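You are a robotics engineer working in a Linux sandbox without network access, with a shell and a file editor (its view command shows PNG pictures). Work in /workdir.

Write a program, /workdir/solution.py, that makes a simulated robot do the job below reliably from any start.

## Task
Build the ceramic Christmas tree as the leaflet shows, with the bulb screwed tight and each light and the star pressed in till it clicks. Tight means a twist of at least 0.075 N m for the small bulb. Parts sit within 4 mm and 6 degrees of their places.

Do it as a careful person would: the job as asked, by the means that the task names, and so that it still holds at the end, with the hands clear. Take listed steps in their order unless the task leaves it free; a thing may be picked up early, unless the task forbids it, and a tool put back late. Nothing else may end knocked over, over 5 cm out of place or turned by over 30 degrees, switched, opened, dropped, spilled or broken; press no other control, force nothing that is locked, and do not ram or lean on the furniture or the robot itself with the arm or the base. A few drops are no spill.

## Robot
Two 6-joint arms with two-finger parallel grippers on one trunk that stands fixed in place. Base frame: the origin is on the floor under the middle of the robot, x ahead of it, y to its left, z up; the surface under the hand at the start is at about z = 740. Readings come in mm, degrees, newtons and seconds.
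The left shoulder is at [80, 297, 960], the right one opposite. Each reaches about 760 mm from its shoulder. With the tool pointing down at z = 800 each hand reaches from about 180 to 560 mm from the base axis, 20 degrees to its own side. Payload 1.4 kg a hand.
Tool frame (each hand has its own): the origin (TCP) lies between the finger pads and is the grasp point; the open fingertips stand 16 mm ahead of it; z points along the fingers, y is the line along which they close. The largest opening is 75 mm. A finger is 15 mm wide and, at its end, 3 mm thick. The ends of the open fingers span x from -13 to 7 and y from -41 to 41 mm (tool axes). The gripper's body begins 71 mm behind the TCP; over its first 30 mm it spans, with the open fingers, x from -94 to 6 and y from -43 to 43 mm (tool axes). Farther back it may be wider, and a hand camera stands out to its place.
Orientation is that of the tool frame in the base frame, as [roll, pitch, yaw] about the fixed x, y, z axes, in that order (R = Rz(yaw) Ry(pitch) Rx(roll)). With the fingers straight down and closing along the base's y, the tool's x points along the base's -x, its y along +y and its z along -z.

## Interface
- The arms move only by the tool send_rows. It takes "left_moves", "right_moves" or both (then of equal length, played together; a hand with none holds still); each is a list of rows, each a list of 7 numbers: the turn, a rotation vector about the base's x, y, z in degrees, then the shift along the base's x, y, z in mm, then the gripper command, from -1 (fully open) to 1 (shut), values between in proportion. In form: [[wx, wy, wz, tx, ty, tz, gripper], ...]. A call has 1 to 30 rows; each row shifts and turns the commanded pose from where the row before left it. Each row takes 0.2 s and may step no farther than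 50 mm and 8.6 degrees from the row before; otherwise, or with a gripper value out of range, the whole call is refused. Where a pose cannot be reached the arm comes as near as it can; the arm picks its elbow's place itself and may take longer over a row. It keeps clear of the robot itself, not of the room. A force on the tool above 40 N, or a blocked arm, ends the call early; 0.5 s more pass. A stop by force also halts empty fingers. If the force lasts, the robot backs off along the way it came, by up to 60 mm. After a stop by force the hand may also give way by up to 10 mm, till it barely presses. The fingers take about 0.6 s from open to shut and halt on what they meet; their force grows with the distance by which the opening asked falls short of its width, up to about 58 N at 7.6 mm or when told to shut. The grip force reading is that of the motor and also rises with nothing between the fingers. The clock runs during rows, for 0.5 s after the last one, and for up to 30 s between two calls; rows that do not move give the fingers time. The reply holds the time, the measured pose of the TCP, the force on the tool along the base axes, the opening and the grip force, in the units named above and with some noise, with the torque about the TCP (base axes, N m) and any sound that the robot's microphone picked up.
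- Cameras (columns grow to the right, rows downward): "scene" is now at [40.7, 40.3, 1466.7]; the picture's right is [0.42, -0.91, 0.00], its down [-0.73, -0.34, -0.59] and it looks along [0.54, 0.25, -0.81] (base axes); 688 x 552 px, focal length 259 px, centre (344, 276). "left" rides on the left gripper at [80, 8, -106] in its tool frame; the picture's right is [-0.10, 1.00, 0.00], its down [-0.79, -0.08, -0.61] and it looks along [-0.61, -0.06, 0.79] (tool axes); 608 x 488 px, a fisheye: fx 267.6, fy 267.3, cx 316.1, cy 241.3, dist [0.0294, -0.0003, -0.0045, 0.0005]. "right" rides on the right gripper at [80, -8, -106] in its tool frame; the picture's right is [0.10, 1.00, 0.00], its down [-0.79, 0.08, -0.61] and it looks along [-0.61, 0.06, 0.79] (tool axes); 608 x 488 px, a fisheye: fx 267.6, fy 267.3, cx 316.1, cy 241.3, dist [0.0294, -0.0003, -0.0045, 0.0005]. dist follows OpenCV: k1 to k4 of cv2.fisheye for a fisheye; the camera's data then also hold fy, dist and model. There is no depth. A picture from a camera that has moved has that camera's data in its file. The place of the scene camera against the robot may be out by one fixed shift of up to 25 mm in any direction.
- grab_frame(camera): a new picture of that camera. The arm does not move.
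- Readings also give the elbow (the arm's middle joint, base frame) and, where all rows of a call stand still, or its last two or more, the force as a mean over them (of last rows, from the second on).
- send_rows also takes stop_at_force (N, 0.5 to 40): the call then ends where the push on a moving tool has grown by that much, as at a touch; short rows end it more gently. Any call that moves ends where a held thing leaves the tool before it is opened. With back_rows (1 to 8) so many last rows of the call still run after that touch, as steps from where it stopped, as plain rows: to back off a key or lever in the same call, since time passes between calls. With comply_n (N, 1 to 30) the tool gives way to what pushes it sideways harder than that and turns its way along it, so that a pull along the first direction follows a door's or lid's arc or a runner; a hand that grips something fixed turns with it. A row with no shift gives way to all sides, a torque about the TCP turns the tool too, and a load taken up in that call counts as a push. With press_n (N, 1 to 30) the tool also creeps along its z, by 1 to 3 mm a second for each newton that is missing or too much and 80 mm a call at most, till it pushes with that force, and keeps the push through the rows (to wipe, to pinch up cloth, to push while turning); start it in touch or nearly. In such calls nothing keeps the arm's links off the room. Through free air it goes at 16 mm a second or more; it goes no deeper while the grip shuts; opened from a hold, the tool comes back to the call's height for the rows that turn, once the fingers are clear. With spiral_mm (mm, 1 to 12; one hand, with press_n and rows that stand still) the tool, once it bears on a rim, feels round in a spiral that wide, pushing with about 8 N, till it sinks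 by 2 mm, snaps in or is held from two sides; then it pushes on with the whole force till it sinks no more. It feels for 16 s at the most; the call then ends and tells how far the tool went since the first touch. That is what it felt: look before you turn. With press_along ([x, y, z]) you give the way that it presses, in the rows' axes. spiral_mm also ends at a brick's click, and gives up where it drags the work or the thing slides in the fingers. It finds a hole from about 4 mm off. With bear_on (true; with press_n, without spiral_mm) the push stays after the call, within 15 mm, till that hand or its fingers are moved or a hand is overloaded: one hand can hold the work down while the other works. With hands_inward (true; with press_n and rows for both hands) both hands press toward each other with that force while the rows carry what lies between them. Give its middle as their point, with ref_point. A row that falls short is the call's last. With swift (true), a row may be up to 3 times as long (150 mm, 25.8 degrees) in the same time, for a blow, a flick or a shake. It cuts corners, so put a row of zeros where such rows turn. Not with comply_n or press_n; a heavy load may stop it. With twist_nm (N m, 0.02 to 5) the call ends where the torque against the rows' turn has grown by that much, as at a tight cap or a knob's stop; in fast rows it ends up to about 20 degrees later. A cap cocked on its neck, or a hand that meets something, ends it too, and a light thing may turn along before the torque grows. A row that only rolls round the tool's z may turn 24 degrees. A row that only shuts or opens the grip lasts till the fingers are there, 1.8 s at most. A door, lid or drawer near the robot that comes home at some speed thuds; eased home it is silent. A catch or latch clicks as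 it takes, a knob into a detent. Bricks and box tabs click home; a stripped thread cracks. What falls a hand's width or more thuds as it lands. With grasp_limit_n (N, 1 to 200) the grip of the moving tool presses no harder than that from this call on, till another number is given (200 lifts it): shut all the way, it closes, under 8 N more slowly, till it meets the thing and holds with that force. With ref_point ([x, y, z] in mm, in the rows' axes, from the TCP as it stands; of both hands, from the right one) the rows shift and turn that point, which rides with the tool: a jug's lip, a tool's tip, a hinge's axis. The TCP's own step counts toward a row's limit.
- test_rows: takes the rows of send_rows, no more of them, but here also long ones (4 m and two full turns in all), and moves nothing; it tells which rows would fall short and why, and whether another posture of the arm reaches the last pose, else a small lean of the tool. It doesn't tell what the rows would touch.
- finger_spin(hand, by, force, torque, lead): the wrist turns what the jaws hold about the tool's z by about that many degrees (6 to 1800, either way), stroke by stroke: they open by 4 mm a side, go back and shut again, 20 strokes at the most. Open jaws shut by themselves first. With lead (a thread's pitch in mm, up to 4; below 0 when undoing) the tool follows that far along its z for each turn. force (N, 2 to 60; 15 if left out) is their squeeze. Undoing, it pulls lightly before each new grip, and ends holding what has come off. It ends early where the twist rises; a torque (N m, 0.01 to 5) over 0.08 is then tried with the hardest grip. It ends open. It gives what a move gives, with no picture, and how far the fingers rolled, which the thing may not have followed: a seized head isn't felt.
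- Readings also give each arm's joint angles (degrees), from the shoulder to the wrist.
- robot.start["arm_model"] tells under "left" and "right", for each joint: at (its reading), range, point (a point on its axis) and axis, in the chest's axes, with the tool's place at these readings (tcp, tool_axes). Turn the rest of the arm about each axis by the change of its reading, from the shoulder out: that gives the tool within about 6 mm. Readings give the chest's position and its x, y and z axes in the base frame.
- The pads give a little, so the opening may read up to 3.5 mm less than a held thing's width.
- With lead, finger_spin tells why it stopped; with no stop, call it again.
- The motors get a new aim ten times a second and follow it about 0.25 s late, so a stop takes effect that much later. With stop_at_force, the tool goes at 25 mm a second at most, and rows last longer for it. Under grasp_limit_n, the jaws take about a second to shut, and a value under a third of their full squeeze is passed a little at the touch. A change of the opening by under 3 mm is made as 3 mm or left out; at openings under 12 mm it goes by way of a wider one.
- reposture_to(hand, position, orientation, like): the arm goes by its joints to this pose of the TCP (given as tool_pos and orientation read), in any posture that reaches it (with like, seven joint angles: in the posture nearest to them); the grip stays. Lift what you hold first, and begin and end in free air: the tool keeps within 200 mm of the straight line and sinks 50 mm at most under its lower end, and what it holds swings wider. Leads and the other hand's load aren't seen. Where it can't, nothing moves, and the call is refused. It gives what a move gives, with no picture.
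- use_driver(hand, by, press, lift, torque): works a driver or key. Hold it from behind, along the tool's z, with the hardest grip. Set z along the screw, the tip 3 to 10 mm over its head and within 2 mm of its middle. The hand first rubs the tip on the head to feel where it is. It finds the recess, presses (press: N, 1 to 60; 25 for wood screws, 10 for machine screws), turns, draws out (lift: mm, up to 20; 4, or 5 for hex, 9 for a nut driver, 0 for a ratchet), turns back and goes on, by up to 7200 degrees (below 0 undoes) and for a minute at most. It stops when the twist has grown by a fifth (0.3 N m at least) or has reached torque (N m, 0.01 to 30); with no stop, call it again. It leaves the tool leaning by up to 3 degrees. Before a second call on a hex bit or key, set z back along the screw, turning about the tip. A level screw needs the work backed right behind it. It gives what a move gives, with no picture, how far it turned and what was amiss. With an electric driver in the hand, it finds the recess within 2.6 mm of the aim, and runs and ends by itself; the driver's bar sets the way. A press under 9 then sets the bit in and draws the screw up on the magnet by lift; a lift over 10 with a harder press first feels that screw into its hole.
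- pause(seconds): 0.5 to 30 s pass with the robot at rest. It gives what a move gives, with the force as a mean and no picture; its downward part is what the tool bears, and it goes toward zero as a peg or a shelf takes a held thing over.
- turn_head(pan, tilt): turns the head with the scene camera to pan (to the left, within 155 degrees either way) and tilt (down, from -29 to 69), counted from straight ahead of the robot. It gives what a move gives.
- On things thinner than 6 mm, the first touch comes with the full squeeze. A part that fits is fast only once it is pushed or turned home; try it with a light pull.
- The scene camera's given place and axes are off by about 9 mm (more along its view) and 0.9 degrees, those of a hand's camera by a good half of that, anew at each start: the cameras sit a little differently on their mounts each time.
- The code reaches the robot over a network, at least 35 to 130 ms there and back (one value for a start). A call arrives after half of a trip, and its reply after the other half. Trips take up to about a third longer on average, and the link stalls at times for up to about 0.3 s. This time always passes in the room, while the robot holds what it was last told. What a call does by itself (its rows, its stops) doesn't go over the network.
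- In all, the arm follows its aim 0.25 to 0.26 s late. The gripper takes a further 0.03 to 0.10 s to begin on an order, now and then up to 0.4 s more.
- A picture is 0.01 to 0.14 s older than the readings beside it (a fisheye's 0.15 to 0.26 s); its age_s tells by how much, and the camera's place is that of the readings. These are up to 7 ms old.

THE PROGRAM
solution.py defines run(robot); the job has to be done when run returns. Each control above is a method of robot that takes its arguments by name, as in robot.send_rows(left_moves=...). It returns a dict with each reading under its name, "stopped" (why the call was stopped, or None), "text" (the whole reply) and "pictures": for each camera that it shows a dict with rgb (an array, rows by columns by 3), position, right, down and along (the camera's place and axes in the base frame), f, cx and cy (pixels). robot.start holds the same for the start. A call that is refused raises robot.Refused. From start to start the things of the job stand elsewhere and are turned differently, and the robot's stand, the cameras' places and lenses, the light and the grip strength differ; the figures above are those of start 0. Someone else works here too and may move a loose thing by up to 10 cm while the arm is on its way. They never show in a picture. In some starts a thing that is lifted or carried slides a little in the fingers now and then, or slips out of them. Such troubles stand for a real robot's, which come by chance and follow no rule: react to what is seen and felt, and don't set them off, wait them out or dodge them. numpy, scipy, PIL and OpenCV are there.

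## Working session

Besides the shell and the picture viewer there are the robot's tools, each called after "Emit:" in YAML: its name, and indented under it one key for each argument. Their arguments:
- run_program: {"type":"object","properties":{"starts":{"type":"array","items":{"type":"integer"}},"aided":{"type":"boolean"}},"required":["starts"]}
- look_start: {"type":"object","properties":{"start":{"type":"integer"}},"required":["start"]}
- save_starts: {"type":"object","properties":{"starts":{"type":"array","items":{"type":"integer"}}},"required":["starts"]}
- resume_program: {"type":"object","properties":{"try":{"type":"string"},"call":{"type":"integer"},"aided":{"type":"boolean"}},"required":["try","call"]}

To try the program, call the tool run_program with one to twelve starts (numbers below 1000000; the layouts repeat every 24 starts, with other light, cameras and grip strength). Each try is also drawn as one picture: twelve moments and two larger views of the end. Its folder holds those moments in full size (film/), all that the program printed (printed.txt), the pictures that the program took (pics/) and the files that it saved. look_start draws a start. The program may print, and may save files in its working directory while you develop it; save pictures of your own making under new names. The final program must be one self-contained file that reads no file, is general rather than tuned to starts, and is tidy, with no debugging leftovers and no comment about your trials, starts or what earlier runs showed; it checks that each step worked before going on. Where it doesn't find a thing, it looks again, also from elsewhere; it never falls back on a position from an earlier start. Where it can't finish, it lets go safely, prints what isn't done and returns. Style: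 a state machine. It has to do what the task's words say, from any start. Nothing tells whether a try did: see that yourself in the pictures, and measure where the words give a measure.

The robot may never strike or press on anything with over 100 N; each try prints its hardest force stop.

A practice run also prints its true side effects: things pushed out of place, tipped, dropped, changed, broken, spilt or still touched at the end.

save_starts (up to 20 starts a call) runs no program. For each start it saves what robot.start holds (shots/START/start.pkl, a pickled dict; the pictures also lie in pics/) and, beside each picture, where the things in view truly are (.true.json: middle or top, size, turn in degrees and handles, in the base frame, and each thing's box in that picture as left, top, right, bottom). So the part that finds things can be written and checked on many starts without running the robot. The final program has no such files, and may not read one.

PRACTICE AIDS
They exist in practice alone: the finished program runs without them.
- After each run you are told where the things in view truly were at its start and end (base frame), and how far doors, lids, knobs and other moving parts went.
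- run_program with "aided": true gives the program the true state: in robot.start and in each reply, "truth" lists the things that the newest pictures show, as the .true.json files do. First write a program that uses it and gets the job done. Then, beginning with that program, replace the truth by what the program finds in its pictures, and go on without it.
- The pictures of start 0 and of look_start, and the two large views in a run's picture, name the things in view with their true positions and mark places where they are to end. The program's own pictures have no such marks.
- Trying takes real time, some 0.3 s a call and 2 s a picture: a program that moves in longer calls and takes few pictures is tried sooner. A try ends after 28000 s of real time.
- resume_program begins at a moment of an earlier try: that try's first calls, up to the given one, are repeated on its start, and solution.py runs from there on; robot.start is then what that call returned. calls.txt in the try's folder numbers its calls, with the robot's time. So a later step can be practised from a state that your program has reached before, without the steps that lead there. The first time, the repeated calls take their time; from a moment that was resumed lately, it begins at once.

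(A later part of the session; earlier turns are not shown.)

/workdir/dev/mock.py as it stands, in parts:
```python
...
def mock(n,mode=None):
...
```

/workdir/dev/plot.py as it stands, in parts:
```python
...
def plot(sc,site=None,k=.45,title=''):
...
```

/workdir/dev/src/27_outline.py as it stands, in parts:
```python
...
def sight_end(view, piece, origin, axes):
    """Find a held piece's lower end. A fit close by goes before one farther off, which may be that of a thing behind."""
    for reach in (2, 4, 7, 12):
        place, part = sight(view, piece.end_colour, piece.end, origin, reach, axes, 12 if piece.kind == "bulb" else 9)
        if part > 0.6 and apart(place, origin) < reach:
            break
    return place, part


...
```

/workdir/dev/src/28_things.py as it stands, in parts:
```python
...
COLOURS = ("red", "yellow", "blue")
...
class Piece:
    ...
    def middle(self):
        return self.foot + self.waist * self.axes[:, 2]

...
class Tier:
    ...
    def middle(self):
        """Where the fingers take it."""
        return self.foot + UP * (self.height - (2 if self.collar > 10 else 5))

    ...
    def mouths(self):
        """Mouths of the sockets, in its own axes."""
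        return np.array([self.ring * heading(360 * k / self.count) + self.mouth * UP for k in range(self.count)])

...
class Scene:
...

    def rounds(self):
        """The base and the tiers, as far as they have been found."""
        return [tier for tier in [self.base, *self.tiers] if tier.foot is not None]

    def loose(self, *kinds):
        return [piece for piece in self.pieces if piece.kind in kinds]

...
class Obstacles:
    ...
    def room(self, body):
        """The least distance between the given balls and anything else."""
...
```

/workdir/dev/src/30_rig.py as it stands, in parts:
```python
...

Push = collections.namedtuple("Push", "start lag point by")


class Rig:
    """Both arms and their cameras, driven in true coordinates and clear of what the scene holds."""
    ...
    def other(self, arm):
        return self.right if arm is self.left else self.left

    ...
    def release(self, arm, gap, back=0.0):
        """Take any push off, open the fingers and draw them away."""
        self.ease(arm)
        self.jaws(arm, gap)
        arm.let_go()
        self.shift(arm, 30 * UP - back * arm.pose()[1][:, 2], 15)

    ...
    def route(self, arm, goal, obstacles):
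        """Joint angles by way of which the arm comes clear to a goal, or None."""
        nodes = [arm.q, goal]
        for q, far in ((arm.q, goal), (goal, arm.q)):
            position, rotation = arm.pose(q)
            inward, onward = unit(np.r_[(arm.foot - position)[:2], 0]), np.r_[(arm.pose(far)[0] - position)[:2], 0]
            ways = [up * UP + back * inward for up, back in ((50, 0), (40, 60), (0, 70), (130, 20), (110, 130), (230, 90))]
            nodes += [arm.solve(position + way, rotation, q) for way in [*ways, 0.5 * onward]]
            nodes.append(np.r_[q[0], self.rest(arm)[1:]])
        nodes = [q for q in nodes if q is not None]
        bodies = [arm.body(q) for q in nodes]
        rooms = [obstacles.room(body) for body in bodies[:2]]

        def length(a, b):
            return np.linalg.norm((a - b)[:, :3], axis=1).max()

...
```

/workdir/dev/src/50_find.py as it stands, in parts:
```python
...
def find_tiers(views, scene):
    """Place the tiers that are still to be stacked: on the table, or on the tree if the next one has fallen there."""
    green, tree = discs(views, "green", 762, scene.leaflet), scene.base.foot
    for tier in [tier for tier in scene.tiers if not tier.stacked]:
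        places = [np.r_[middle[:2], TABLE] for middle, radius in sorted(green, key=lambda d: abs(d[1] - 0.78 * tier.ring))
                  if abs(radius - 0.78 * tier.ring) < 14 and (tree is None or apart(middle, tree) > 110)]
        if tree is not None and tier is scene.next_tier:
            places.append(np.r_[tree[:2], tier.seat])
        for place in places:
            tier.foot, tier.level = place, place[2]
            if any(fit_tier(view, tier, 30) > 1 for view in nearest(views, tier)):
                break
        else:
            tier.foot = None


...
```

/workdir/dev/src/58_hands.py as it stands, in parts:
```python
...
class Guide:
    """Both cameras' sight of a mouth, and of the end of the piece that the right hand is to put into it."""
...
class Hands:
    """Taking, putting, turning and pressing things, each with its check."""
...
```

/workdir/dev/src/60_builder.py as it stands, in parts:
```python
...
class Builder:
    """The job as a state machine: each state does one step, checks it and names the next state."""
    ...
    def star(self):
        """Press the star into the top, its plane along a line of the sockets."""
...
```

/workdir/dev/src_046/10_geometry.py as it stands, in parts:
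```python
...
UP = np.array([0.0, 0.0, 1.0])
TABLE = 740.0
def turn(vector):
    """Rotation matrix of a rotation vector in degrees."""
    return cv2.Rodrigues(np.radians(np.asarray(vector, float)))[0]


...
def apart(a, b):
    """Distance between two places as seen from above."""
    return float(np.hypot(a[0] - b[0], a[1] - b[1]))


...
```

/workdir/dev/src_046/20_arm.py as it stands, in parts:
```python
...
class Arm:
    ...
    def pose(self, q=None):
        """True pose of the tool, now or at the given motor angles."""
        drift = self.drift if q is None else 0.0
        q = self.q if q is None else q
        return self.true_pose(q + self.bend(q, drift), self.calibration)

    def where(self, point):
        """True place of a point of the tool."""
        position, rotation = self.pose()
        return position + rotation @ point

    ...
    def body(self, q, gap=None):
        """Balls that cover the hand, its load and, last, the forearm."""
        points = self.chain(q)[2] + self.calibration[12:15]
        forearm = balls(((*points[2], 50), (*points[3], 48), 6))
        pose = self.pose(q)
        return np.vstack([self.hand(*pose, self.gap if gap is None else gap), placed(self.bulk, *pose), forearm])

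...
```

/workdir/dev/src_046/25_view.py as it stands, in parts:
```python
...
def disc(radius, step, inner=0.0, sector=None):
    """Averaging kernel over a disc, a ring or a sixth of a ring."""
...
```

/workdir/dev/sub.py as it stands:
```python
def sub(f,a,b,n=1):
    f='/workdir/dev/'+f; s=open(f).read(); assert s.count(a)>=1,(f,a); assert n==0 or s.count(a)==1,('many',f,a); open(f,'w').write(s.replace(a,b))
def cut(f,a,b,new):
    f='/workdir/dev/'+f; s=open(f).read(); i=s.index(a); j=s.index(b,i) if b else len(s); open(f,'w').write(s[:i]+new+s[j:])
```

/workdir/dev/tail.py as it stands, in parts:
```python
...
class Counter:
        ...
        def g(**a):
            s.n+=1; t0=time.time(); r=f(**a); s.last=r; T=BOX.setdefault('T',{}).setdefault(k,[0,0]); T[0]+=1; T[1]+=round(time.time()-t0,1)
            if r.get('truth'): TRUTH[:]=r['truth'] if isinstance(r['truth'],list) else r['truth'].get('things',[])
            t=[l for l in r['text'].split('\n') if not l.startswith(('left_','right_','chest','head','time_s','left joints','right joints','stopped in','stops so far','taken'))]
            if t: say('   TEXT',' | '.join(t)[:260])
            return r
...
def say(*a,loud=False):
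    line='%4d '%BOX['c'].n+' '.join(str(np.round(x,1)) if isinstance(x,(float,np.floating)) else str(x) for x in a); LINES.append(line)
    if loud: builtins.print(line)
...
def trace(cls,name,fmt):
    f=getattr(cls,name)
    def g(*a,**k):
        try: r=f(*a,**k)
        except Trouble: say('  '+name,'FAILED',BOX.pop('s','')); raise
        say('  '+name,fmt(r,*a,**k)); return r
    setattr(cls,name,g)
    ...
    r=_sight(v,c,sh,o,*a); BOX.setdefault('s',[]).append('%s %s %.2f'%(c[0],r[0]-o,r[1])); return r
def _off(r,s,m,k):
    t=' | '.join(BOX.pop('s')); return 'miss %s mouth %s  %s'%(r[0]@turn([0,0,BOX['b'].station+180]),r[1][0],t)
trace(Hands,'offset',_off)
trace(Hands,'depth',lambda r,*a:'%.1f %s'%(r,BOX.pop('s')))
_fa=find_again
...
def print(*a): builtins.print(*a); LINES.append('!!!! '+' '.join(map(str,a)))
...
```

```bash
cd /workdir/dev; cat src/60_builder.py
```

```text
# ---------------------------------------------------------------- the job

class Builder:
    """The job as a state machine: each state does one step, checks it and names the next state."""

    def __init__(self, robot):
        self.scene = Scene()
        self.rig = Rig(robot, self.scene)
        self.left, self.right = self.rig.arms
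        self.hands, self.planner = Hands(self.rig, self.scene), Planner(self.scene, self.left, self.right)
        self.site = self.station = self.socket = self.mouth = None
        self.steps = self.surveys = self.trims = self.turns = self.stops = 0
        self.ready, self.troubles = False, []

    def step(self, state):
        """Run one state. Trouble leads to recovery, and too much of it to giving up."""
        self.steps += 1
        if self.steps == 600:
            return "give_up"
        try:
            following = getattr(self, state)()
        except (Trouble, ValueError, cv2.error) as trouble:
            print(f"{state}: {trouble}")
            self.troubles.append(state)
            if state == "give_up":
                return None
            if len(self.troubles) > 10:
                return "give_up"
            return "choose" if isinstance(trouble, Moved) else "recover"
        if state in ("set_bulb", "stack", "light", "star") and following == "choose":
            self.troubles = []
        return following

    @property
    def tight(self):
        return self.stops == 3

    @property
    def skew(self):
        """Degrees by which the left hand stands otherwise when the same step has gone wrong more than once."""
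        return 12 * (len(self.troubles) % 3 == 2)

    def fitted(self, kind):
        return any(piece.kind == kind for piece in self.scene.fitted)

    def calibrate(self):
        """Let each camera see the board's holes from many sides, to learn how arm and camera truly stand."""
        rig, views, middle = self.rig, [], {}
        for arm in rig.arms:
            arm.calibration = np.zeros(17)
            rig.jaws(arm, 75)
            rig.park(arm)
        for arm in rig.arms:
            for guess in ([450, 0], [450, -120], [450, 120], [330, 0], [560, 0]):
                view = rig.view(arm, [*guess, BOARD_TOP], (340, 300), pitches=(20, 35, 45))
                middle[arm] = rough_board(view) if view else None
                if middle[arm] is not None:
                    break
            else:
                raise Trouble("the board is not to be seen")
            for q in viewpoints(arm, middle[arm], 9):
                rig.go(arm, q)
                views.append(rig.look(arm))
            rig.park(arm)
        calibration = Calibration(rig.arms, views, middle)
        overview = self.overview()
        self.scene.board = calibration.board
        views += overview
        calibration.use_lights(views, gather([light for view in views for light in lights_in(view, self.scene)]))
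        self.scene.board = calibration.board
        take_stock(self.scene, overview)
        return "choose"

    def overview(self):
        """Pictures of the whole table, each time from other places."""
        rig, views = self.rig, []
        shift = np.array([(0, 0), (-40, 70), (40, -70), (-70, -40)][self.surveys % 4])
        self.surveys += 1
        for arm, row in ((self.right, (-250, 0)), (self.left, (230, 480, 700))):
            views += [rig.view(arm, [*(shift + (350, y)), TABLE], (330, 290, 400), pitches=(10, 20, 30)) for y in row]
            views += [rig.view(arm, [*(shift + (620, y)), TABLE], (330, 360), pitches=(25, 35, 45)) for y in row[::-1]]
            rig.park(arm)
        return [view for view in views if view]

    def survey(self):
        take_stock(self.scene, self.overview())
        return "choose"

    def choose(self):
        """The next step of the leaflet."""
        tier = self.scene.top
        if tier.foot is None:
            raise Trouble("the base is not to be seen")
        if tier is self.scene.base:
            if not self.ready or apart(self.site, tier.foot) > 12:
                return "plan"
            if not self.tight:
                return "tighten" if self.fitted("bulb") else "set_bulb"
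        if len(tier.filled) < tier.count:
            return "present"
        if tier is not self.scene.tiers[-1]:
            return "stack"
        return "inspect" if self.fitted("star") else "star"

    def plan(self):
        """Settle where the tree is to stand, and from which side the pieces go in."""
        choice = self.planner.site()
        if choice is None:
            raise Trouble("there is no place for the tree that both arms reach")
        self.site, self.station, self.ready = *choice, False
        self.planner.settle(*choice)
        return "clear"

    def clear(self):
        """Lay aside the pieces that are in the base's way, or that the tree would make hard to get at."""
        scene, planner = self.scene, self.planner
        tree = [tier.at(self.site, 3) for tier in scene.tiers]
        for piece in sorted(scene.loose("bulb", *COLOURS), key=lambda piece: apart(piece.middle, self.site)):
            later = tree[:("bulb", *COLOURS).index(piece.kind)]
            for _ in range(8):
                if not (piece in planner.in_the_way(self.site) or planner.hindered(piece, later)):
                    break
                if not self.improve([piece], tree):
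                    break
        self.ready = apart(self.site, scene.base.foot) < 8
        return "choose" if self.ready else "shift"

    def shift(self):
        """Bring the base to where both arms can work on it."""
        hands, base = self.hands, self.scene.base
        carry = self.planner.for_carrying(base, self.site, bearing(self.site - self.left.foot))
        if carry is None or self.planner.in_the_way(self.site):
            raise Trouble("the base cannot be brought nearer")
        hands.take(base, carry[0])
        hands.lift(self.left, 25)
        if hands.stand(self.site, carry[1], 25) > 4:
            raise Trouble("the base does not stand flat")
        self.rig.release(self.left, 75)
        self.scene.carry_along(base)
        return "clear"

    def improve(self, pieces, later=()):
        """Move one of the pieces to a better place, or else nearer, or else make room round it. Returns if it did."""
        hands, planner = self.hands, self.planner
        for piece in pieces:
            detour = planner.detour(piece, later)
            if detour:
                hands.move(piece, *detour)
                return True
        for piece in pieces:
            stroke = planner.stroke(piece)
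            if stroke:
                hands.rake(piece, stroke)
                return True
            for other in sorted(self.scene.loose("bulb", *COLOURS), key=lambda other: apart(other.middle, piece.middle)):
                detour = 0 < apart(other.middle, piece.middle) < 150 and planner.detour(other, later)
                if detour and apart(detour[1].middle, piece.middle) > 150:
                    hands.move(other, *detour)
                    return True
        return False

    def prepare(self, kind):
        """A piece of a kind and a grasp with which the right hand can set it in; by way of a better place if need be."""
        pieces = self.scene.loose(kind)
        if not pieces:
            raise Trouble(f"no loose {NAMES[kind]} is to be seen")
        for _ in range(8):
            for piece in pieces:
                grasp = self.planner.for_setting(piece, self.scene.obstacles(piece))
                if grasp:
                    return piece, grasp
            if not self.improve(pieces):
                break
        raise Trouble(f"no {NAMES[kind]} lies so that it can be taken")

    def fetch(self, piece, grasp):
        self.hands.take(piece, grasp)
        self.hands.lift(self.right)

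    def pluck(self, kind, mouth):
        """Take out a piece that has been left standing loose in a mouth, and lay it down."""
        piece = Piece.stood(kind, mouth + 4 * UP, self.station)
        self.hands.take(piece, Grasp(self.right, self.station + 180, SETTING_PITCHES[kind][0], 34), look=False)
        self.scene.pieces.append(piece)
        self.empty(self.right)
        return "choose"

    def fix(self, piece, mouth):
        """Note that the piece in the right hand now stands in the tree."""
        piece.foot, piece.axes = mouth - PEG_LENGTH * UP, self.right.pose()[1] @ self.right.held_axes
        self.scene.pieces.remove(piece)
        self.scene.fitted.append(piece)

    def set_bulb(self):
        """Stand the bulb in its socket."""
        hands, base = self.hands, self.scene.base
        if not self.scene.loose("bulb"):
            self.scene.fitted.append(Piece.stood("bulb", base.foot + 55 * UP))
            return "tighten"
        bulb, grasp = self.prepare("bulb")
        hands.watch(base.foot + base.height * UP, self.station, self.skew)
        self.fetch(bulb, grasp)
        if not find_again(hands.watch(base.foot + base.height * UP, self.station, self.skew), self.scene, base):
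            raise Trouble("the base is not where it was")
        mouth = base.foot + base.height * UP
        hands.insert(mouth, self.station + 180, WELL_MARKS)
        self.fix(bulb, mouth + 8 * UP)
        self.rig.release(self.right, 40, 40)
        return "choose"

    def tighten(self):
        """Give the bulb a turn. It is tight once the twist has stopped the wrist three times in a row."""
        self.turns += 1
        self.stops = self.stops + 1 if self.hands.screw(0.1 + 0.01 * self.stops) else 0
        if self.turns > 12 and not self.stops:
            raise Trouble("the bulb does not come tight")
        return "choose"

    def untrue(self, tier):
        """Look at the top of the tree, and if no socket points to the station, turn one there and return True."""
        if not find_again(self.rig.look(self.left), self.scene, tier):
            raise Trouble(f"the {tier.name} is not where it was")
        self.scene.carry_along(tier)
        if tier is self.scene.base or self.trims > 2:
            return False
        socket = min(range(tier.count), key=lambda k: abs(wrap(tier.yaw + 360 * k / tier.count - self.station)))
        if abs(wrap(tier.yaw + 360 * socket / tier.count - self.station)) < 2.5:
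            return False
        self.trims += 1
        self.hands.swing(tier, socket, self.station)
        self.rig.release(self.left, 75)
        return True

    def stack(self):
        """Set the next tier on the tree."""
        rig, hands, arm, below, tier = self.rig, self.hands, self.left, self.scene.top, self.scene.next_tier
        if tier.foot is None:
            raise Trouble(f"the {tier.name} is not to be seen")
        carry = self.planner.for_carrying(tier, np.r_[below.foot[:2], tier.seat], self.station + 110)
        if carry is None:
            return "draw"
        grasp, yaw = carry
        rig.jaws(arm, 75)
        if tier.level == TABLE:
            rig.hover(arm, tier.at(below.foot).grasp(yaw, grasp.pitch), 15)
            if self.untrue(below):
                return "choose"
        hands.take(tier, grasp)
        hands.lift(arm)
        if hands.stand(below.foot + (tier.seat - below.level) * UP, yaw, tier.clearance) > 6.5:
            raise Trouble(f"the {tier.name} does not go down on its seat")
        tier.stacked, tier.level, self.trims = True, tier.seat, 0
        self.rig.release(arm, 75)
        return "choose"

    def draw(self):
        """Bring the next tier nearer where it stands too far off for a good grasp."""
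        hands, arm, tier = self.hands, self.left, self.scene.next_tier
        view = self.rig.view(arm, tier.foot, (250, 290, 330, 400))
        if not (view and find_again(view, self.scene, tier)):
            raise Trouble(f"the {tier.name} is not where it was")
        choice = self.planner.for_drawing(tier)
        if choice is None or apart(tier.foot, arm.foot) < 500:
            raise Trouble(f"the {tier.name} cannot be reached")
        grasp, yaw, place = choice
        hands.take(tier, grasp, look=False)
        hands.lift(arm, 30)
        hands.stand(place, yaw, 30)
        self.rig.release(arm, 75)
        return "stack"

    def present(self):
        """The left hand turns the next socket to the station, holds the tier down and sees that the socket is open."""
        rig, tier = self.rig, self.scene.top
        if self.scene.loose(tier.colour):
            self.prepare(tier.colour)
        self.socket = min(set(range(tier.count)) - set(tier.filled),
                          key=lambda k: (tier.yaw + 360 * k / tier.count - self.station + 25) % 360)
        self.hands.swing(tier, self.socket, self.station, 90 + self.skew)
        for force in (9, 20):
            rig.press(self.left, force)
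        expected = tier.socket(self.socket)
        mouths = open_sockets(rig.look(self.left), expected, 28)
        if not len(mouths):
            return self.pluck(tier.colour, expected)
        self.mouth = min(mouths, key=lambda mouth: apart(mouth, expected))
        return "light"

    def light(self):
        """The right hand presses a light into the open socket."""
        rig, hands, tier = self.rig, self.hands, self.scene.top
        light, grasp = self.prepare(tier.colour)
        if self.left.held is None:
            return "present"
        self.fetch(light, grasp)
        if self.left.held is None:
            raise Trouble(f"the left hand has had to let go of the {tier.name}")
        rig.clicked = False
        try:
            hands.click(hands.insert(self.mouth, self.station + 180, SOCKET_MARKS))
        finally:
            if rig.clicked:
                tier.filled.append(self.socket)
                self.scene.pieces.remove(light)
        rig.release(self.right, 26, 25)
        rig.leave_tree(self.left)
        return "choose"

    def star(self):
        """Press the star into the top, its plane along a line of the sockets."""
        rig, hands, tier = self.rig, self.hands, self.scene.top
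        mouth = tier.foot + tier.height * UP
        if not self.scene.loose("star"):
            return self.pluck("star", mouth)
        rig.jaws(self.left, 75)
        rig.hover(self.left, tier.grasp(self.station + 110, HOLDING_PITCH), 60, 45)
        if self.untrue(tier):
            return "choose"
        star, grasp = self.prepare("star")
        mouth = tier.foot + tier.height * UP
        hands.watch(mouth, self.station, self.skew)
        self.fetch(star, grasp)
        mouth = sight(hands.watch(mouth, self.station, self.skew), *STEM_MARKS[1], mouth, 10)[0]
        hands.click(hands.insert(mouth, self.station + 180, STEM_MARKS))
        self.fix(star, mouth)
        across = abs(wrap(star.yaw - self.station, 180)) > 45
        tier.axes = turn([0, 0, self.station - 90 * across + wrap(tier.yaw - self.station, 90)])
        rig.release(self.right, self.right.gap + 24, 30)
        return "inspect"

    def inspect(self):
        """Turn the star with its tier if it has gone in across the sockets' line, and see that it stands on the top."""
        rig, hands, tier, star = self.rig, self.hands, self.scene.top, self.scene.fitted[-1]
        rig.park(self.right)
        if abs(wrap(tier.yaw - self.station)) > 5:
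            hands.swing(tier, 0, self.station, 180)
            star.axes = tier.axes
            self.rig.release(self.left, 75)
            rig.shift(self.left, 70 * heading(self.station))
        model = Piece.stood("star", tier.foot + tier.height * UP, self.station)
        if sight(hands.watch(model.foot, self.station), star.colour, model.shape, model.foot, 10, model.axes)[1] < 0.5:
            self.scene.fitted.remove(star)
            raise Trouble("the star does not stand on the tree")
        rig.park(self.left)
        print("The tree is built.")

    def empty(self, arm):
        """Put down what a hand holds, or let go of it where it stands, and draw the hand up."""
        hands, thing = self.hands, arm.held
        self.rig.ease(arm)
        if thing is None or arm.gap < 2 or (isinstance(thing, Tier) and thing.stacked):
            self.rig.release(arm, 75 if arm.gap > 15 else 30)
        elif isinstance(thing, Tier):
            hands.lift(arm)
            hands.stand(arm.taken_from, arm.hold.yaw, RISE)
            self.rig.release(arm, 75)
        else:
            hands.lift(arm, 20)
            choice = self.planner.place_for(thing, [arm.hold])
            if choice is None:
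                raise Trouble(f"there is no place to lay the {thing.name}")
            hands.lay(arm, choice[1])

    def recover(self):
        """Empty the hands, draw both arms back and look at everything anew. If that has failed, the left goes first."""
        arms = self.rig.arms if self.troubles[-1] == "recover" and len(self.troubles) % 2 else self.rig.arms[::-1]
        for arm in arms:
            self.empty(arm)
        for arm in arms:
            self.rig.reset(arm)
        return "survey" if self.scene.extent is not None else "calibrate"

    def give_up(self):
        """Tell what is not done, and let go."""
        scene = self.scene
        undone = ["the bulb"] * (not self.tight)
        for tier in scene.tiers:
            undone += [f"the {tier.name}"] * (not tier.stacked)
            undone += [f"{tier.count - len(tier.filled)} of the {tier.colour} lights"] * (len(tier.filled) < tier.count)
        print("Not done:", ", ".join(undone + ["the star"] * (not self.fitted("star"))) or "the last check")
        for arm in (self.right, self.left):
            try:
                self.empty(arm)
            except Trouble:
                self.hands.put_down(arm)
        for arm in self.rig.arms:
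            self.rig.park(arm)


def run(robot):
    builder, state = Builder(robot), "calibrate"
    while state:
        state = builder.step(state)
```

```bash
cd /workdir/dev; cat mock.py; cat dry.py; cat lib.py plot.py resume.py sub.py
```

```text
# whole job against a kinematic mock: python3 mock.py LAYOUT... [flat|edge]
import lib,time,traceback
from plot import *
SC=pickle.load(open('/workdir/dev/scenes.pkl','rb')); G=lib.__dict__; M={}
def send(s,arm,aims,still,**o):
    M['calls']+=1+len(aims)//30; M['rows']+=len(aims)+still
    o=s.other(arm); ob=o.body(o.q)
    for q in aims[::2]+aims[-1:]:
        d=between_arms(arm.body(q),ob)
        if d<M['arm'][0]: M['arm']=(round(d),M['state'],arm.name)
    if aims: arm.aim=np.array(aims[-1]); arm.q=arm.aim-arm.torques(arm.aim,arm.weight*UP)/STIFFNESS
Rig.send=send
def jaws(s,arm,gap,force=200):
    M['calls']+=1; arm.gap=gap if gap else M.pop('w',0); return arm.gap
Rig.jaws=jaws
def drive(s,arm,*a): M['calls']+=1; s.clicked=True
Rig.drive=drive; Rig.press=drive
def look(s,a): M['calls']+=1; return 1
Rig.look=look
Rig.call=lambda s,c,**k: dict(stopped='twist',text='')
_take=Hands.take
def take(s,t,g,**k): M['w']=t.width; return _take(s,t,g,**k)
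Hands.take=take
_screw=Hands.screw
def screw(s,t): M['w']=21; return _screw(s,t)
Hands.screw=screw
_rake=Hands.rake
def rake(s,p,st): _rake(s,p,st); p.foot=p.foot+st.pull/2
Hands.rake=rake
Hands.offset=lambda s,mouths,marks:(mouths[0]-s.right.where(s.right.held_at),mouths)
G['find_again']=lambda *a:True; G['sight']=lambda v,c,sh,o,*a:(o,1.0); G['open_sockets']=lambda v,m,r:[m]; G['take_stock']=lambda *a:None
def mock(n,mode=None):
    sc,L,R=copy.deepcopy(SC[n]); b=Builder.__new__(Builder); b.scene=sc; b.left,b.right=L,R; b.planner=Planner(sc,L,R)
    b.rig=Rig.__new__(Rig); b.rig.scene=sc; b.rig.left,b.rig.right=b.rig.arms=(L,R); b.rig.clicked=False; b.hands=Hands(b.rig,sc)
    for a in (L,R): a.lag={1:np.zeros(6),-1:np.zeros(6)}; a.force=np.zeros(3); a.aim=a.q.copy()
    b.site=b.station=None; b.surveys=b.trims=0; b.troubles=[]; b.ready=b.tight=False
    M.update(calls=0,rows=0,arm=(999,)); state='choose'; t0=time.time()
    while state and len(b.troubles)<4:
        if state=='star' and mode:
            s=sc.loose('star')[0]; l=Piece.laid('star',np.array([330,100,0]) if mode=='flat' else on_board(sc.board,[30,-90,0]),37*n,TABLE if mode=='flat' else BOARD_TOP,mode=='edge'); s.foot,s.axes=l.foot,l.axes; mode=None
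        M['state']=state; state=b.step(state)
    print(n,'%.0fs'%(time.time()-t0),state,M['calls'],M['rows'],M['arm'],flush=True)
if __name__=='__main__':
    for n in sys.argv[1:]:
        try: mock(int(n.split(':')[0]),(n.split(':')+[None])[1])
        except Exception: traceback.print_exc()
from plot import *
import time
SC=pickle.load(open('/workdir/dev/scenes.pkl','rb'))
def g2s(t,g): return '%s%s/%d/%d/%d/%d'%(t.name[:2],g.arm.name[0].upper(),wrap(g.yaw-t.yaw,180) if isinstance(t,Piece) else g.yaw,g.pitch,g.gap,g.slide)
def dry(n,verbose=True):
    sc,L,R=copy.deepcopy(SC[n]); b=Builder.__new__(Builder); b.scene=sc; b.left,b.right=L,R; b.planner=Planner(sc,L,R); log=[]
    b.site=b.station=None; b.surveys=b.trims=0; b.troubles=[]; b.ready=b.tight=False
    for k,v in getattr(Builder,'DEFAULTS',{}).items(): setattr(b,k,v)
    class H:
        def move(s,p,g,laid): log.append((g2s(p,g) if g.gap!=2*p.radius+17 else p.kind[:2]+g.arm.name[0].upper())+('' if b.planner.for_setting(laid,sc.obstacles(p)) else '>PARK')); p.foot,p.axes,p.shape=laid.foot,laid.axes,laid.shape
        def take(s,t,g): s.t=t; log.append(g2s(t,g)) if isinstance(t,Tier) else log.append('.')
        def lift(s,*a): pass
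        def rake(s,p,st): log.append('RAKE%s%d'%(st.arm.name[0],np.linalg.norm(st.pull))); p.foot=p.foot+st.pull/2
        def stand(s,foot,yaw,rise): log.append('@(%d,%d)'%tuple((foot-s.t.foot)[:2])) if foot[2]<745 else 0; s.t.foot=np.array(foot); return 0
        def release(s,*a): pass
        def carry(s,t,g,foot,yaw): s.take(t,g); s.stand(foot,yaw,0)
    b.hands=H(); state='plan'; t0=time.time()
    def stack():
        below=sc.top; tier=next(t for t in sc.tiers if not t.stacked)
        c=b.planner.for_carrying(tier,np.r_[below.foot[:2],tier.seat],b.station+110)
        if c is None:
            d=b.planner.for_drawing(tier)
            if d: log.append('DRAW '+g2s(tier,d[0])+' %d'%apart(d[2],tier.foot)); tier.foot=d[2]; c=b.planner.for_carrying(tier,np.r_[below.foot[:2],tier.seat],b.station+110)
        if c is None: log.append('FAIL '+tier.name)
        else: log.append(g2s(tier,c[0])+'>%d'%(c[1]-b.station-110))
        tier.foot=np.r_[below.foot[:2],tier.seat]; tier.stacked=True
    try:
        for _ in range(8):
            state=getattr(b,state)()
            if state=='choose': break
        for kind in ['bulb',None]+['red']*6+[None]+['yellow']*5+[None]+['blue']*4+['star']:
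            if kind is None: stack(); continue
            try: p=b.fetch(kind); sc.pieces.remove(p)
            except Trouble as e: log.append('FAIL %s %s'%(kind,[(p.middle[:2].round(),round(p.yaw)) for p in sc.loose(kind)])); continue
            if kind in COLOURS: sc.top.filled.append(len(sc.top.filled))
    except Trouble as e: log.append('FAIL '+state+' '+str(e))
    print(n,'%.0fs'%(time.time()-t0),'station',b.station and round(b.station),' '.join(log).replace('. .','..').replace('. .','..'),flush=True)
if __name__=='__main__':
    for n in (map(int,sys.argv[1:]) if sys.argv[1:] else range(24)): dry(n)
import glob,pickle,json,os,sys
exec(compile(''.join(open(f).read() for f in sorted(glob.glob('/workdir/dev/src/*.py'))),'/tmp/all.py','exec'))
open('/tmp/all.py','w').write(''.join(open(f).read() for f in sorted(glob.glob('/workdir/dev/src/*.py'))))
np.set_printoptions(precision=2,suppress=True,linewidth=170)
CAL0={'left':[-0.22,0.84,-0.24,-3.9,-0.55,-0.45,0.97,0.64,0.39,-0.63,-0.07,-0.81,-16.36,1.22,0.88,0.07,-1.37],'right':[0.41,0.12,0.08,-1.53,1.58,-1.09,2.38,-1.28,-10.33,-0.41,-0.26,1.34,-7.46,2.03,-1.23,0.03,-1.17]}
def start(i): return pickle.load(open(f'/workdir/shots/{i}/start.pkl','rb'))
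def picture(f):
    d=json.load(open(f[:-4]+'.json')); d['rgb']=cv2.imread(f)[...,::-1].copy(); return d
def arm0(name,st=0,cal=None):
    A=Arm(name,start(st)); A.calibration=np.array((cal or CAL0)[name]); return A
def views(run,cal=None,st=0):
    """View for every hand picture of an XRig run, with its log entry"""
    log=[e for e in pickle.load(open(f'/workdir/runs/{run}/log.pkl','rb')) if 'pic' in e]
    fs=[f for f in sorted(glob.glob(f'/workdir/runs/{run}/pics/*.png')) if not os.path.basename(f).startswith('000')]
    fs=fs[len(fs)-len(log):]; out={}; A={n:arm0(n,st,cal) for n in('left','right')}
    for f,e in zip(fs,log):
        if e['pic']=='scene': continue
        a=A[e['pic']]; k=int(e['pic']=='right'); a.q=e['q'][k]; a.drift=e['drift'][k]
        v=View(picture(f),a); v.e=e; v.f=f; out[os.path.basename(f)[:-4]]=v
    return out
def loose_view(f,a):
    p=picture(f); Rt=picture_axes(p)@a.lens_axes.T; at=np.array(p['position'])-Rt@a.lens_at
    a.q=a.inverse(at,Rt,a.home)[0]; a.drift=np.zeros(6); v=View(p,a); v.f=f; return v
def loose_views(run,cal=None,st=0):
    A={n:arm0(n,st,cal) for n in('left','right')}
    for n in A: View(start(st)['pictures'][n],A[n])
    return {os.path.basename(f)[:-4]:loose_view(f,A[f[:-4].split('_')[-1]]) for f in sorted(glob.glob(f'/workdir/runs/{run}/pics/*.png')) if 'scene' not in f}
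import types,io
_m=sys.modules.setdefault('sol',types.ModuleType('sol'))
for _c in (Builder,Rig,Arm,Scene,Tier,Piece,View,Obstacles,Hands,Planner,Grasp,Push): setattr(_m,_c.__name__,_c); _c.__module__='sol'
def load(run):
    d=sorted(glob.glob(f'/workdir/runs/{run}*'),key=len)[0]; L=pickle.load(open(d+'/log.pkl','rb')); b=pickle.loads(L['states']['end'][1])
    fs=[f for f in sorted(glob.glob(d+'/pics/*.png'),key=lambda f:int(os.path.basename(f).split('_')[0])) if 'scene' not in f and not os.path.basename(f).startswith('000')]
    fs=fs[len(fs)-len(L['views']):]
    class Lazy:
        def __len__(s): return len(fs)
        def __getitem__(s,i):
            if isinstance(i,slice): return [s[k] for k in range(len(fs))[i]]
            e=L['views'][i]; a=getattr(b,e['arm']); v=View(picture(fs[i]),a); v.bent=e['bent']; v.place(); v.e=e; v.f=fs[i]; v.n=e['n']; return v
        def at(s,n): return s[[e['n'] for e in L['views']].index(n)]
        def log(s,n): return s.at(n+1)
        entries=L['views']
    return b,Lazy(),L['states']
def truth(st):
    T=[]
    for f in glob.glob(f'/workdir/shots/{st%24}/pics/*.true.json'):
        d=json.load(open(f))
        for t in (d['things'] if isinstance(d,dict) else d):
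            if not any(t['centre']==u['centre'] for u in T): T.append(t)
    return T
def bgr(im): return np.ascontiguousarray(im[...,::-1].clip(0,255).astype(np.uint8))
def zoom(v,at,half=45,s=8,shapes=(),flip=True):
    c=v.project(at).astype(int); im=bgr(v.rgb); im=cv2.copyMakeBorder(im,100,100,100,100,0)
    im=cv2.resize(im[c[1]+100-half:c[1]+100+half,c[0]+100-half:c[0]+100+half],None,fx=s,fy=s,interpolation=cv2.INTER_CUBIC)
    for k,(sh,o,ax) in enumerate(shapes):
        for p in v.project(outline(v,sh,o,ax)[0]): cv2.circle(im,tuple(((p-c+half+.5)*s).astype(int)),1,[(255,0,255),(0,255,255),(255,255,0),(0,255,0)][k%4],-1)
    return np.ascontiguousarray(im[::-1,::-1]) if flip else im
def sheet(ims,cols,f='/tmp/m.png'):
    ims=list(ims)+[np.zeros_like(ims[0])]*(-len(ims)%cols); cv2.imwrite(f,np.vstack([np.hstack(ims[i:i+cols]) for i in range(0,len(ims),cols)]))
Tier.__setstate__=lambda s,d: s.__dict__.update({'level': d['seat'] if d['stacked'] else TABLE, 'width': 2*d['collar'], **d})
from lib import *
def why(arm,pose,gap,ob,rise=45):
    p,R=pose; h=arm.hand(p+4*UP,R,gap); h[2*len(FINGER):,3]+=6; low=arm.solve(p,R,spare=4); high=None if low is None else arm.solve(p+rise*UP,R,low,spare=4)
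    return round(ob.room(h),1), low is not None, high is not None and (round(ob.room(arm.body(high,gap))),round(ob.room(arm.body(low)[-6:])))
def plot(sc,site=None,k=.45,title=''):
    im=np.full((int(750*k),int(1400*k),3),230,np.uint8); f=lambda p:(int((950-p[1])*k),int((900-p[0])*k))
    for t in [sc.base,*sc.tiers]:
        if t.foot is not None: cv2.circle(im,f(t.foot),int((t.ring+(7 if t.count else -6))*k),(0,120,0) if t.count else (120,120,120),2)
    if site is not None: cv2.circle(im,f(site),int(96*k),(255,0,255),1)
    for top,yaw,half in sc.obstacles().boxes: cv2.polylines(im,[np.array([f(top+turn([0,0,yaw])@[half[0]*i,half[1]*j,0]) for i,j in((1,1),(1,-1),(-1,-1),(-1,1))])],True,(0,80,160))
    for i,p in enumerate(sc.pieces):
        c=dict(red=(0,0,255),yellow=(0,190,220),blue=(255,0,0),bulb=(90,90,90),star=(0,140,255))[p.kind]
        cv2.line(im,f(p.foot),f(p.foot+p.length*p.axes[:,2]),c,4); cv2.circle(im,f(p.foot),2,(0,0,0),-1); cv2.putText(im,str(i),f(p.middle+[-25,-10,0]),0,.35,(0,0,0))
    cv2.putText(im,title,(5,15),0,.5,(0,0,0)); return im
def states(run):
    d=sorted(glob.glob(f'/workdir/runs/{run}*'),key=len)[0]; return pickle.load(open(d+'/log.pkl','rb'))['states']
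def at(run,n): return pickle.loads(states(run)[n][1])
# resume.py run call [stop-expression] : dev build that resumes at the last state boundary at or before call
import sys,glob,pickle,base64,subprocess
d=sorted(glob.glob(f'/workdir/runs/{sys.argv[1]}*'),key=len)[0]; S=pickle.load(open(d+'/log.pkl','rb'))['states']
n=max(k for k in S if k!='end' and k<=int(sys.argv[2]))
open('/tmp/res.py','w').write(f'RESUME=({n},{S[n][0]!r},{base64.b64encode(S[n][1])!r})\n'+(f'def STOP(b,state): return {sys.argv[3]}\n' if len(sys.argv)>3 else ''))
subprocess.run(['/workdir/dev/d.sh','/tmp/res.py']); print(d,n,S[n][0])
def sub(f,a,b,n=1):
    f='/workdir/dev/'+f; s=open(f).read(); assert s.count(a)>=1,(f,a); assert n==0 or s.count(a)==1,('many',f,a); open(f,'w').write(s.replace(a,b))
def cut(f,a,b,new):
    f='/workdir/dev/'+f; s=open(f).read(); i=s.index(a); j=s.index(b,i) if b else len(s); open(f,'w').write(s[:i]+new+s[j:])
```

```bash
cd /workdir/dev; cat > e.py <<'EOF'
from sub import *
cut('src/60_builder.py','        self.steps = self.surveys','    @property\n    def tight','''        self.parts = self.steps = self.surveys = self.trims = self.turns = self.stops = 0
        self.ready, self.troubles = False, []

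    def step(self, state):
        """Run one state. Trouble leads to recovery, and too much of it since the last new part to giving up."""
        if self.scene.parts > self.parts:
            self.parts, self.steps, self.troubles = self.scene.parts, 0, []
        self.steps += 1
        if self.steps > 90 or len(self.troubles) > 10:
            state = "give_up"
        try:
            return getattr(self, state)()
        except (Trouble, ValueError, cv2.error) as trouble:
            print(f"{state}: {trouble}")
            self.troubles.append(state)
            return None if state == "give_up" else "choose" if isinstance(trouble, Moved) else "recover"

''')
sub('src/28_things.py','''    def rounds(self):
        """The base and the tiers''','''    @property
    def parts(self):
        """How many parts have been put on the base."""
        return len(self.fitted) + sum(tier.stacked + len(tier.filled) for tier in self.tiers)

    def rounds(self):
        """The base and the tiers''')
sub('src/60_builder.py','''        self.rig.release(arm, 75)
        return "choose"

    def draw''','''        rig.release(arm, 75)
        return "choose"

    def draw''')
sub('src/60_builder.py','''            star.axes = tier.axes
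            self.rig.release(self.left, 75)''','''            star.axes = tier.axes
            rig.release(self.left, 75)''')
sub('tail.py',"trace(Hands,'offset',_off)\ntrace(Hands,'depth',lambda r,*a:'%.1f %s'%(r,BOX.pop('s')))","""trace(Guide,'offset',_off)
trace(Guide,'depth',lambda r,*a:'%.1f %s'%(r,BOX.pop('s')))
_hang=Hands.check_hang
def check_hang(s):
    a=s.left.held_at.copy(); _hang(s); say('  hang',s.left.pose()[1]@(s.left.held_at-a))
Hands.check_hang=check_hang
trace(Hands,'screw',lambda r,s,t:'%s %s'%(t,r))""")
sub('tail.py',"""def _off(r,s,m,k):
    t=' | '.join(BOX.pop('s')); return 'miss %s mouth %s  %s'%(r[0]@turn([0,0,BOX['b'].station+180]),r[1][0],t)""","""def _off(r,s):
    t=' | '.join(BOX.pop('s')); return 'miss %s mouth %s  %s'%(r@turn([0,0,BOX['b'].station+180]),s.near_mouth,t)""")
sub('mock.py',"Hands.offset=lambda s,mouths,marks:(mouths[0]-s.right.where(s.right.held_at),mouths)","Guide.offset=lambda s:s.near_mouth-s.rig.right.where(s.rig.right.held_at); Guide.depth=lambda s:5; Hands.check_hang=lambda s:None")
sub('mock.py',"b.site=b.station=None; b.surveys=b.trims=0; b.troubles=[]; b.ready=b.tight=False","b.site=b.station=None; b.parts=b.steps=b.surveys=b.trims=b.turns=b.stops=0; b.troubles=[]; b.ready=False")
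sub('mock.py',"dict(stopped='twist',text='')","dict(stopped='twist',text='')\nRig.pin=lambda s,a:None")
EOF
python3 e.py; cat > ex/guard.py <<'EOF'

T0=time.time()
def STOP(b,state): return len(b.troubles)>5 or time.time()-T0>7000
EOF
awk 'length>120 {print FILENAME": "FNR": "length}' src/*.py; (timeout 550 python3 mock.py 0 1 2 3 4:flat 5:edge > /tmp/a.txt 2>&1 &  timeout 550 python3 mock.py 12 13 14 15 16:flat 17:edge > /tmp/b.txt 2>&1; wait); cat /tmp/a.txt /tmp/b.txt
```

```text
src/27_outline.py: 108: 121
src/30_rig.py: 179: 123
src/50_find.py: 288: 122
src/60_builder.py: 152: 121
src/60_builder.py: 160: 121
clear: the blue light is not well in the fingers
clear: the blue light is not well in the fingers
clear: the blue light is not well in the fingers
clear: the blue light is not well in the fingers
0 21s recover 162 1201 (178, 'survey', 'right')
The tree is built.
1 38s None 676 4540 (-2, 'light', 'right')
The tree is built.
2 41s None 675 4386 (-2, 'light', 'right')
The tree is built.
3 35s None 641 4209 (-2, 'light', 'right')
star: no star lies so that it can be taken
star: no star lies so that it can be taken
star: no star lies so that it can be taken
star: no star lies so that it can be taken
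4 50s recover 742 5045 (-2, 'light', 'right')
The tree is built.
5 44s None 678 4617 (-2, 'light', 'right')
present: the left arm finds no clear way
The tree is built.
12 36s None 707 4738 (-2, 'light', 'right')
The tree is built.
13 47s None 687 4643 (-2, 'light', 'right')
The tree is built.
14 38s None 637 4335 (-2, 'light', 'right')
The tree is built.
15 53s None 722 4892 (-2, 'light', 'right')
The tree is built.
16 49s None 694 4889 (-2, 'light', 'right')
present: the red light is not well in the fingers
present: the red light is not well in the fingers
present: the red light is not well in the fingers
The tree is built.
17 43s None 834 5787 (-2, 'light', 'right')
```

```bash
cd /workdir/dev; cat > e.py <<'EOF'
from sub import *
sub('mock.py',"M['w']=t.width; return","M['w']=4.5 if g.slide==-14 else t.width; return")
sub('src/27_outline.py','''"""Find a held piece's lower end. A fit close by goes before one farther off, which may be that of a thing behind."""''','''"""Find a held piece's lower end. A fit close by goes before one farther off, which may be of a thing behind."""''')
sub('src/30_rig.py','''            ways = [up * UP + back * inward for up, back in ((50, 0), (40, 60), (0, 70), (130, 20), (110, 130), (230, 90))]
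''','''            ways = [up * UP + back * inward for up, back in ASIDE]
''')
sub('src/30_rig.py','''Push = collections.namedtuple("Push", "start lag point by")
''','''Push = collections.namedtuple("Push", "start lag point by")
ASIDE = ((50, 0), (40, 60), (0, 70), (130, 20), (110, 130), (230, 90))  # ways round things: up, and toward the foot
''')
sub('src/50_find.py','''        places = [np.r_[middle[:2], TABLE] for middle, radius in sorted(green, key=lambda d: abs(d[1] - 0.78 * tier.ring))
                  if abs(radius - 0.78 * tier.ring) < 14 and (tree is None or apart(middle, tree) > 110)]
''','''        size = 0.78 * tier.ring
        places = [np.r_[middle[:2], TABLE] for middle, radius in sorted(green, key=lambda disc: abs(disc[1] - size))
                  if abs(radius - size) < 14 and (tree is None or apart(middle, tree) > 110)]
''')
sub('src/60_builder.py','''for other in sorted(self.scene.loose("bulb", *COLOURS), key=lambda other: apart(other.middle, piece.middle)):''','''for other in sorted(self.scene.loose("bulb", *COLOURS), key=lambda near: apart(near.middle, piece.middle)):''')
sub('src/60_builder.py','''"""A piece of a kind and a grasp with which the right hand can set it in; by way of a better place if need be."""''','''"""A piece of a kind and a grasp with which the right hand can set it in; it is moved first if need be."""''')
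EOF
python3 e.py; awk 'length>120 {print FILENAME": "FNR": "length}' src/*.py
cat > t.py <<'EOF'
from mock import *
_route=Rig.route
def route(s,arm,goal,ob):
    r=_route(s,arm,goal,ob)
    if r is None:
        print('noroute',arm.name,arm.pose()[0],arm.pose(goal)[0],arm.held and arm.held.name,ob.room(arm.body(arm.q)),ob.room(arm.body(goal)),arm.gap,arm.q,goal); traceback.print_stack(limit=7)
    return r
Rig.route=route
_p=Builder.prepare
def prepare(s,k):
    try: return _p(s,k)
    except Trouble as e:
        p=s.scene.loose(k)[0]; print(e,p.middle,p.yaw,s.site); cv2.imwrite('/tmp/m.png',plot(s.scene,s.site)); raise
Builder.prepare=prepare
mock(int(sys.argv[1]),(sys.argv[2:]+[None])[0])
EOF
python3 t.py 12 > /tmp/a.txt 2>&1 & python3 t.py 4 flat; wait; cat /tmp/a.txt
```

```text
no star lies so that it can be taken [330.  100.  743.5] 148.0 [392.87 246.44 740.  ]
star: no star lies so that it can be taken
no star lies so that it can be taken [330.  100.  743.5] 148.0 [392.87 246.44 740.  ]
star: no star lies so that it can be taken
no star lies so that it can be taken [330.  100.  743.5] 148.0 [392.87 246.44 740.  ]
star: no star lies so that it can be taken
no star lies so that it can be taken [330.  100.  743.5] 148.0 [392.87 246.44 740.  ]
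star: no star lies so that it can be taken
4 42s recover 742 5045 (-2, 'light', 'right')
  File "/tmp/all.py", line 2118, in improve
    hands.move(piece, *detour)
  File "/tmp/all.py", line 1830, in move
    self.take(piece, grasp)
  File "/workdir/dev/mock.py", line 23, in take
    def take(s,t,g,**k): M['w']=4.5 if g.slide==-14 else t.width; return _take(s,t,g,**k)
  File "/tmp/all.py", line 1783, in take
    rig.hover(arm, pose, RISE, 35)
  File "/tmp/all.py", line 979, in hover
    self.go(arm, self.track(arm, [(pose[0] + rise * UP, pose[1])], arm.home)[0], insist)
  File "/tmp/all.py", line 968, in go
    path = self.route(arm, goal, obstacles.plus(arm=other.body(other.q)))
  File "/workdir/dev/t.py", line 6, in route
    print('noroute',arm.name,arm.pose()[0],arm.pose(goal)[0],arm.held and arm.held.name,ob.room(arm.body(arm.q)),ob.room(arm.body(goal)),arm.gap,arm.q,goal); traceback.print_stack(limit=7)
  File "/tmp/all.py", line 2118, in improve
    hands.move(piece, *detour)
  File "/tmp/all.py", line 1830, in move
    self.take(piece, grasp)
  File "/workdir/dev/mock.py", line 23, in take
    def take(s,t,g,**k): M['w']=4.5 if g.slide==-14 else t.width; return _take(s,t,g,**k)
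  File "/tmp/all.py", line 1783, in take
    rig.hover(arm, pose, RISE, 35)
  File "/tmp/all.py", line 979, in hover
    self.go(arm, self.track(arm, [(pose[0] + rise * UP, pose[1])], arm.home)[0], insist)
  File "/tmp/all.py", line 971, in go
    path = self.route(arm, goal, obstacles.plus(arm=other.body(other.q)))
  File "/workdir/dev/t.py", line 6, in route
    print('noroute',arm.name,arm.pose()[0],arm.pose(goal)[0],arm.held and arm.held.name,ob.room(arm.body(arm.q)),ob.room(arm.body(goal)),arm.gap,arm.q,goal); traceback.print_stack(limit=7)
noroute left [469.32 183.05 938.  ] [584.78  78.11 801.65] None 21.77100814496532 18.809459904216386 69.0 [ 15.95  22.    87.86  44.67  80.06 -23.49] [ 30.31  70.84  34.91  55.53 122.55  62.41]
noroute left [469.32 183.05 938.  ] [584.78  78.11 801.65] None 21.77100814496532 18.809459904216386 69.0 [ 15.95  22.    87.86  44.67  80.06 -23.49] [ 30.31  70.84  34.91  55.53 122.55  62.41]
the left arm finds no clear way [588.19  80.69 745.85] -142.4634287719419 [472.8  180.85 740.  ]
present: the left arm finds no clear way
The tree is built.
12 39s None 707 4738 (-2, 'light', 'right')
```

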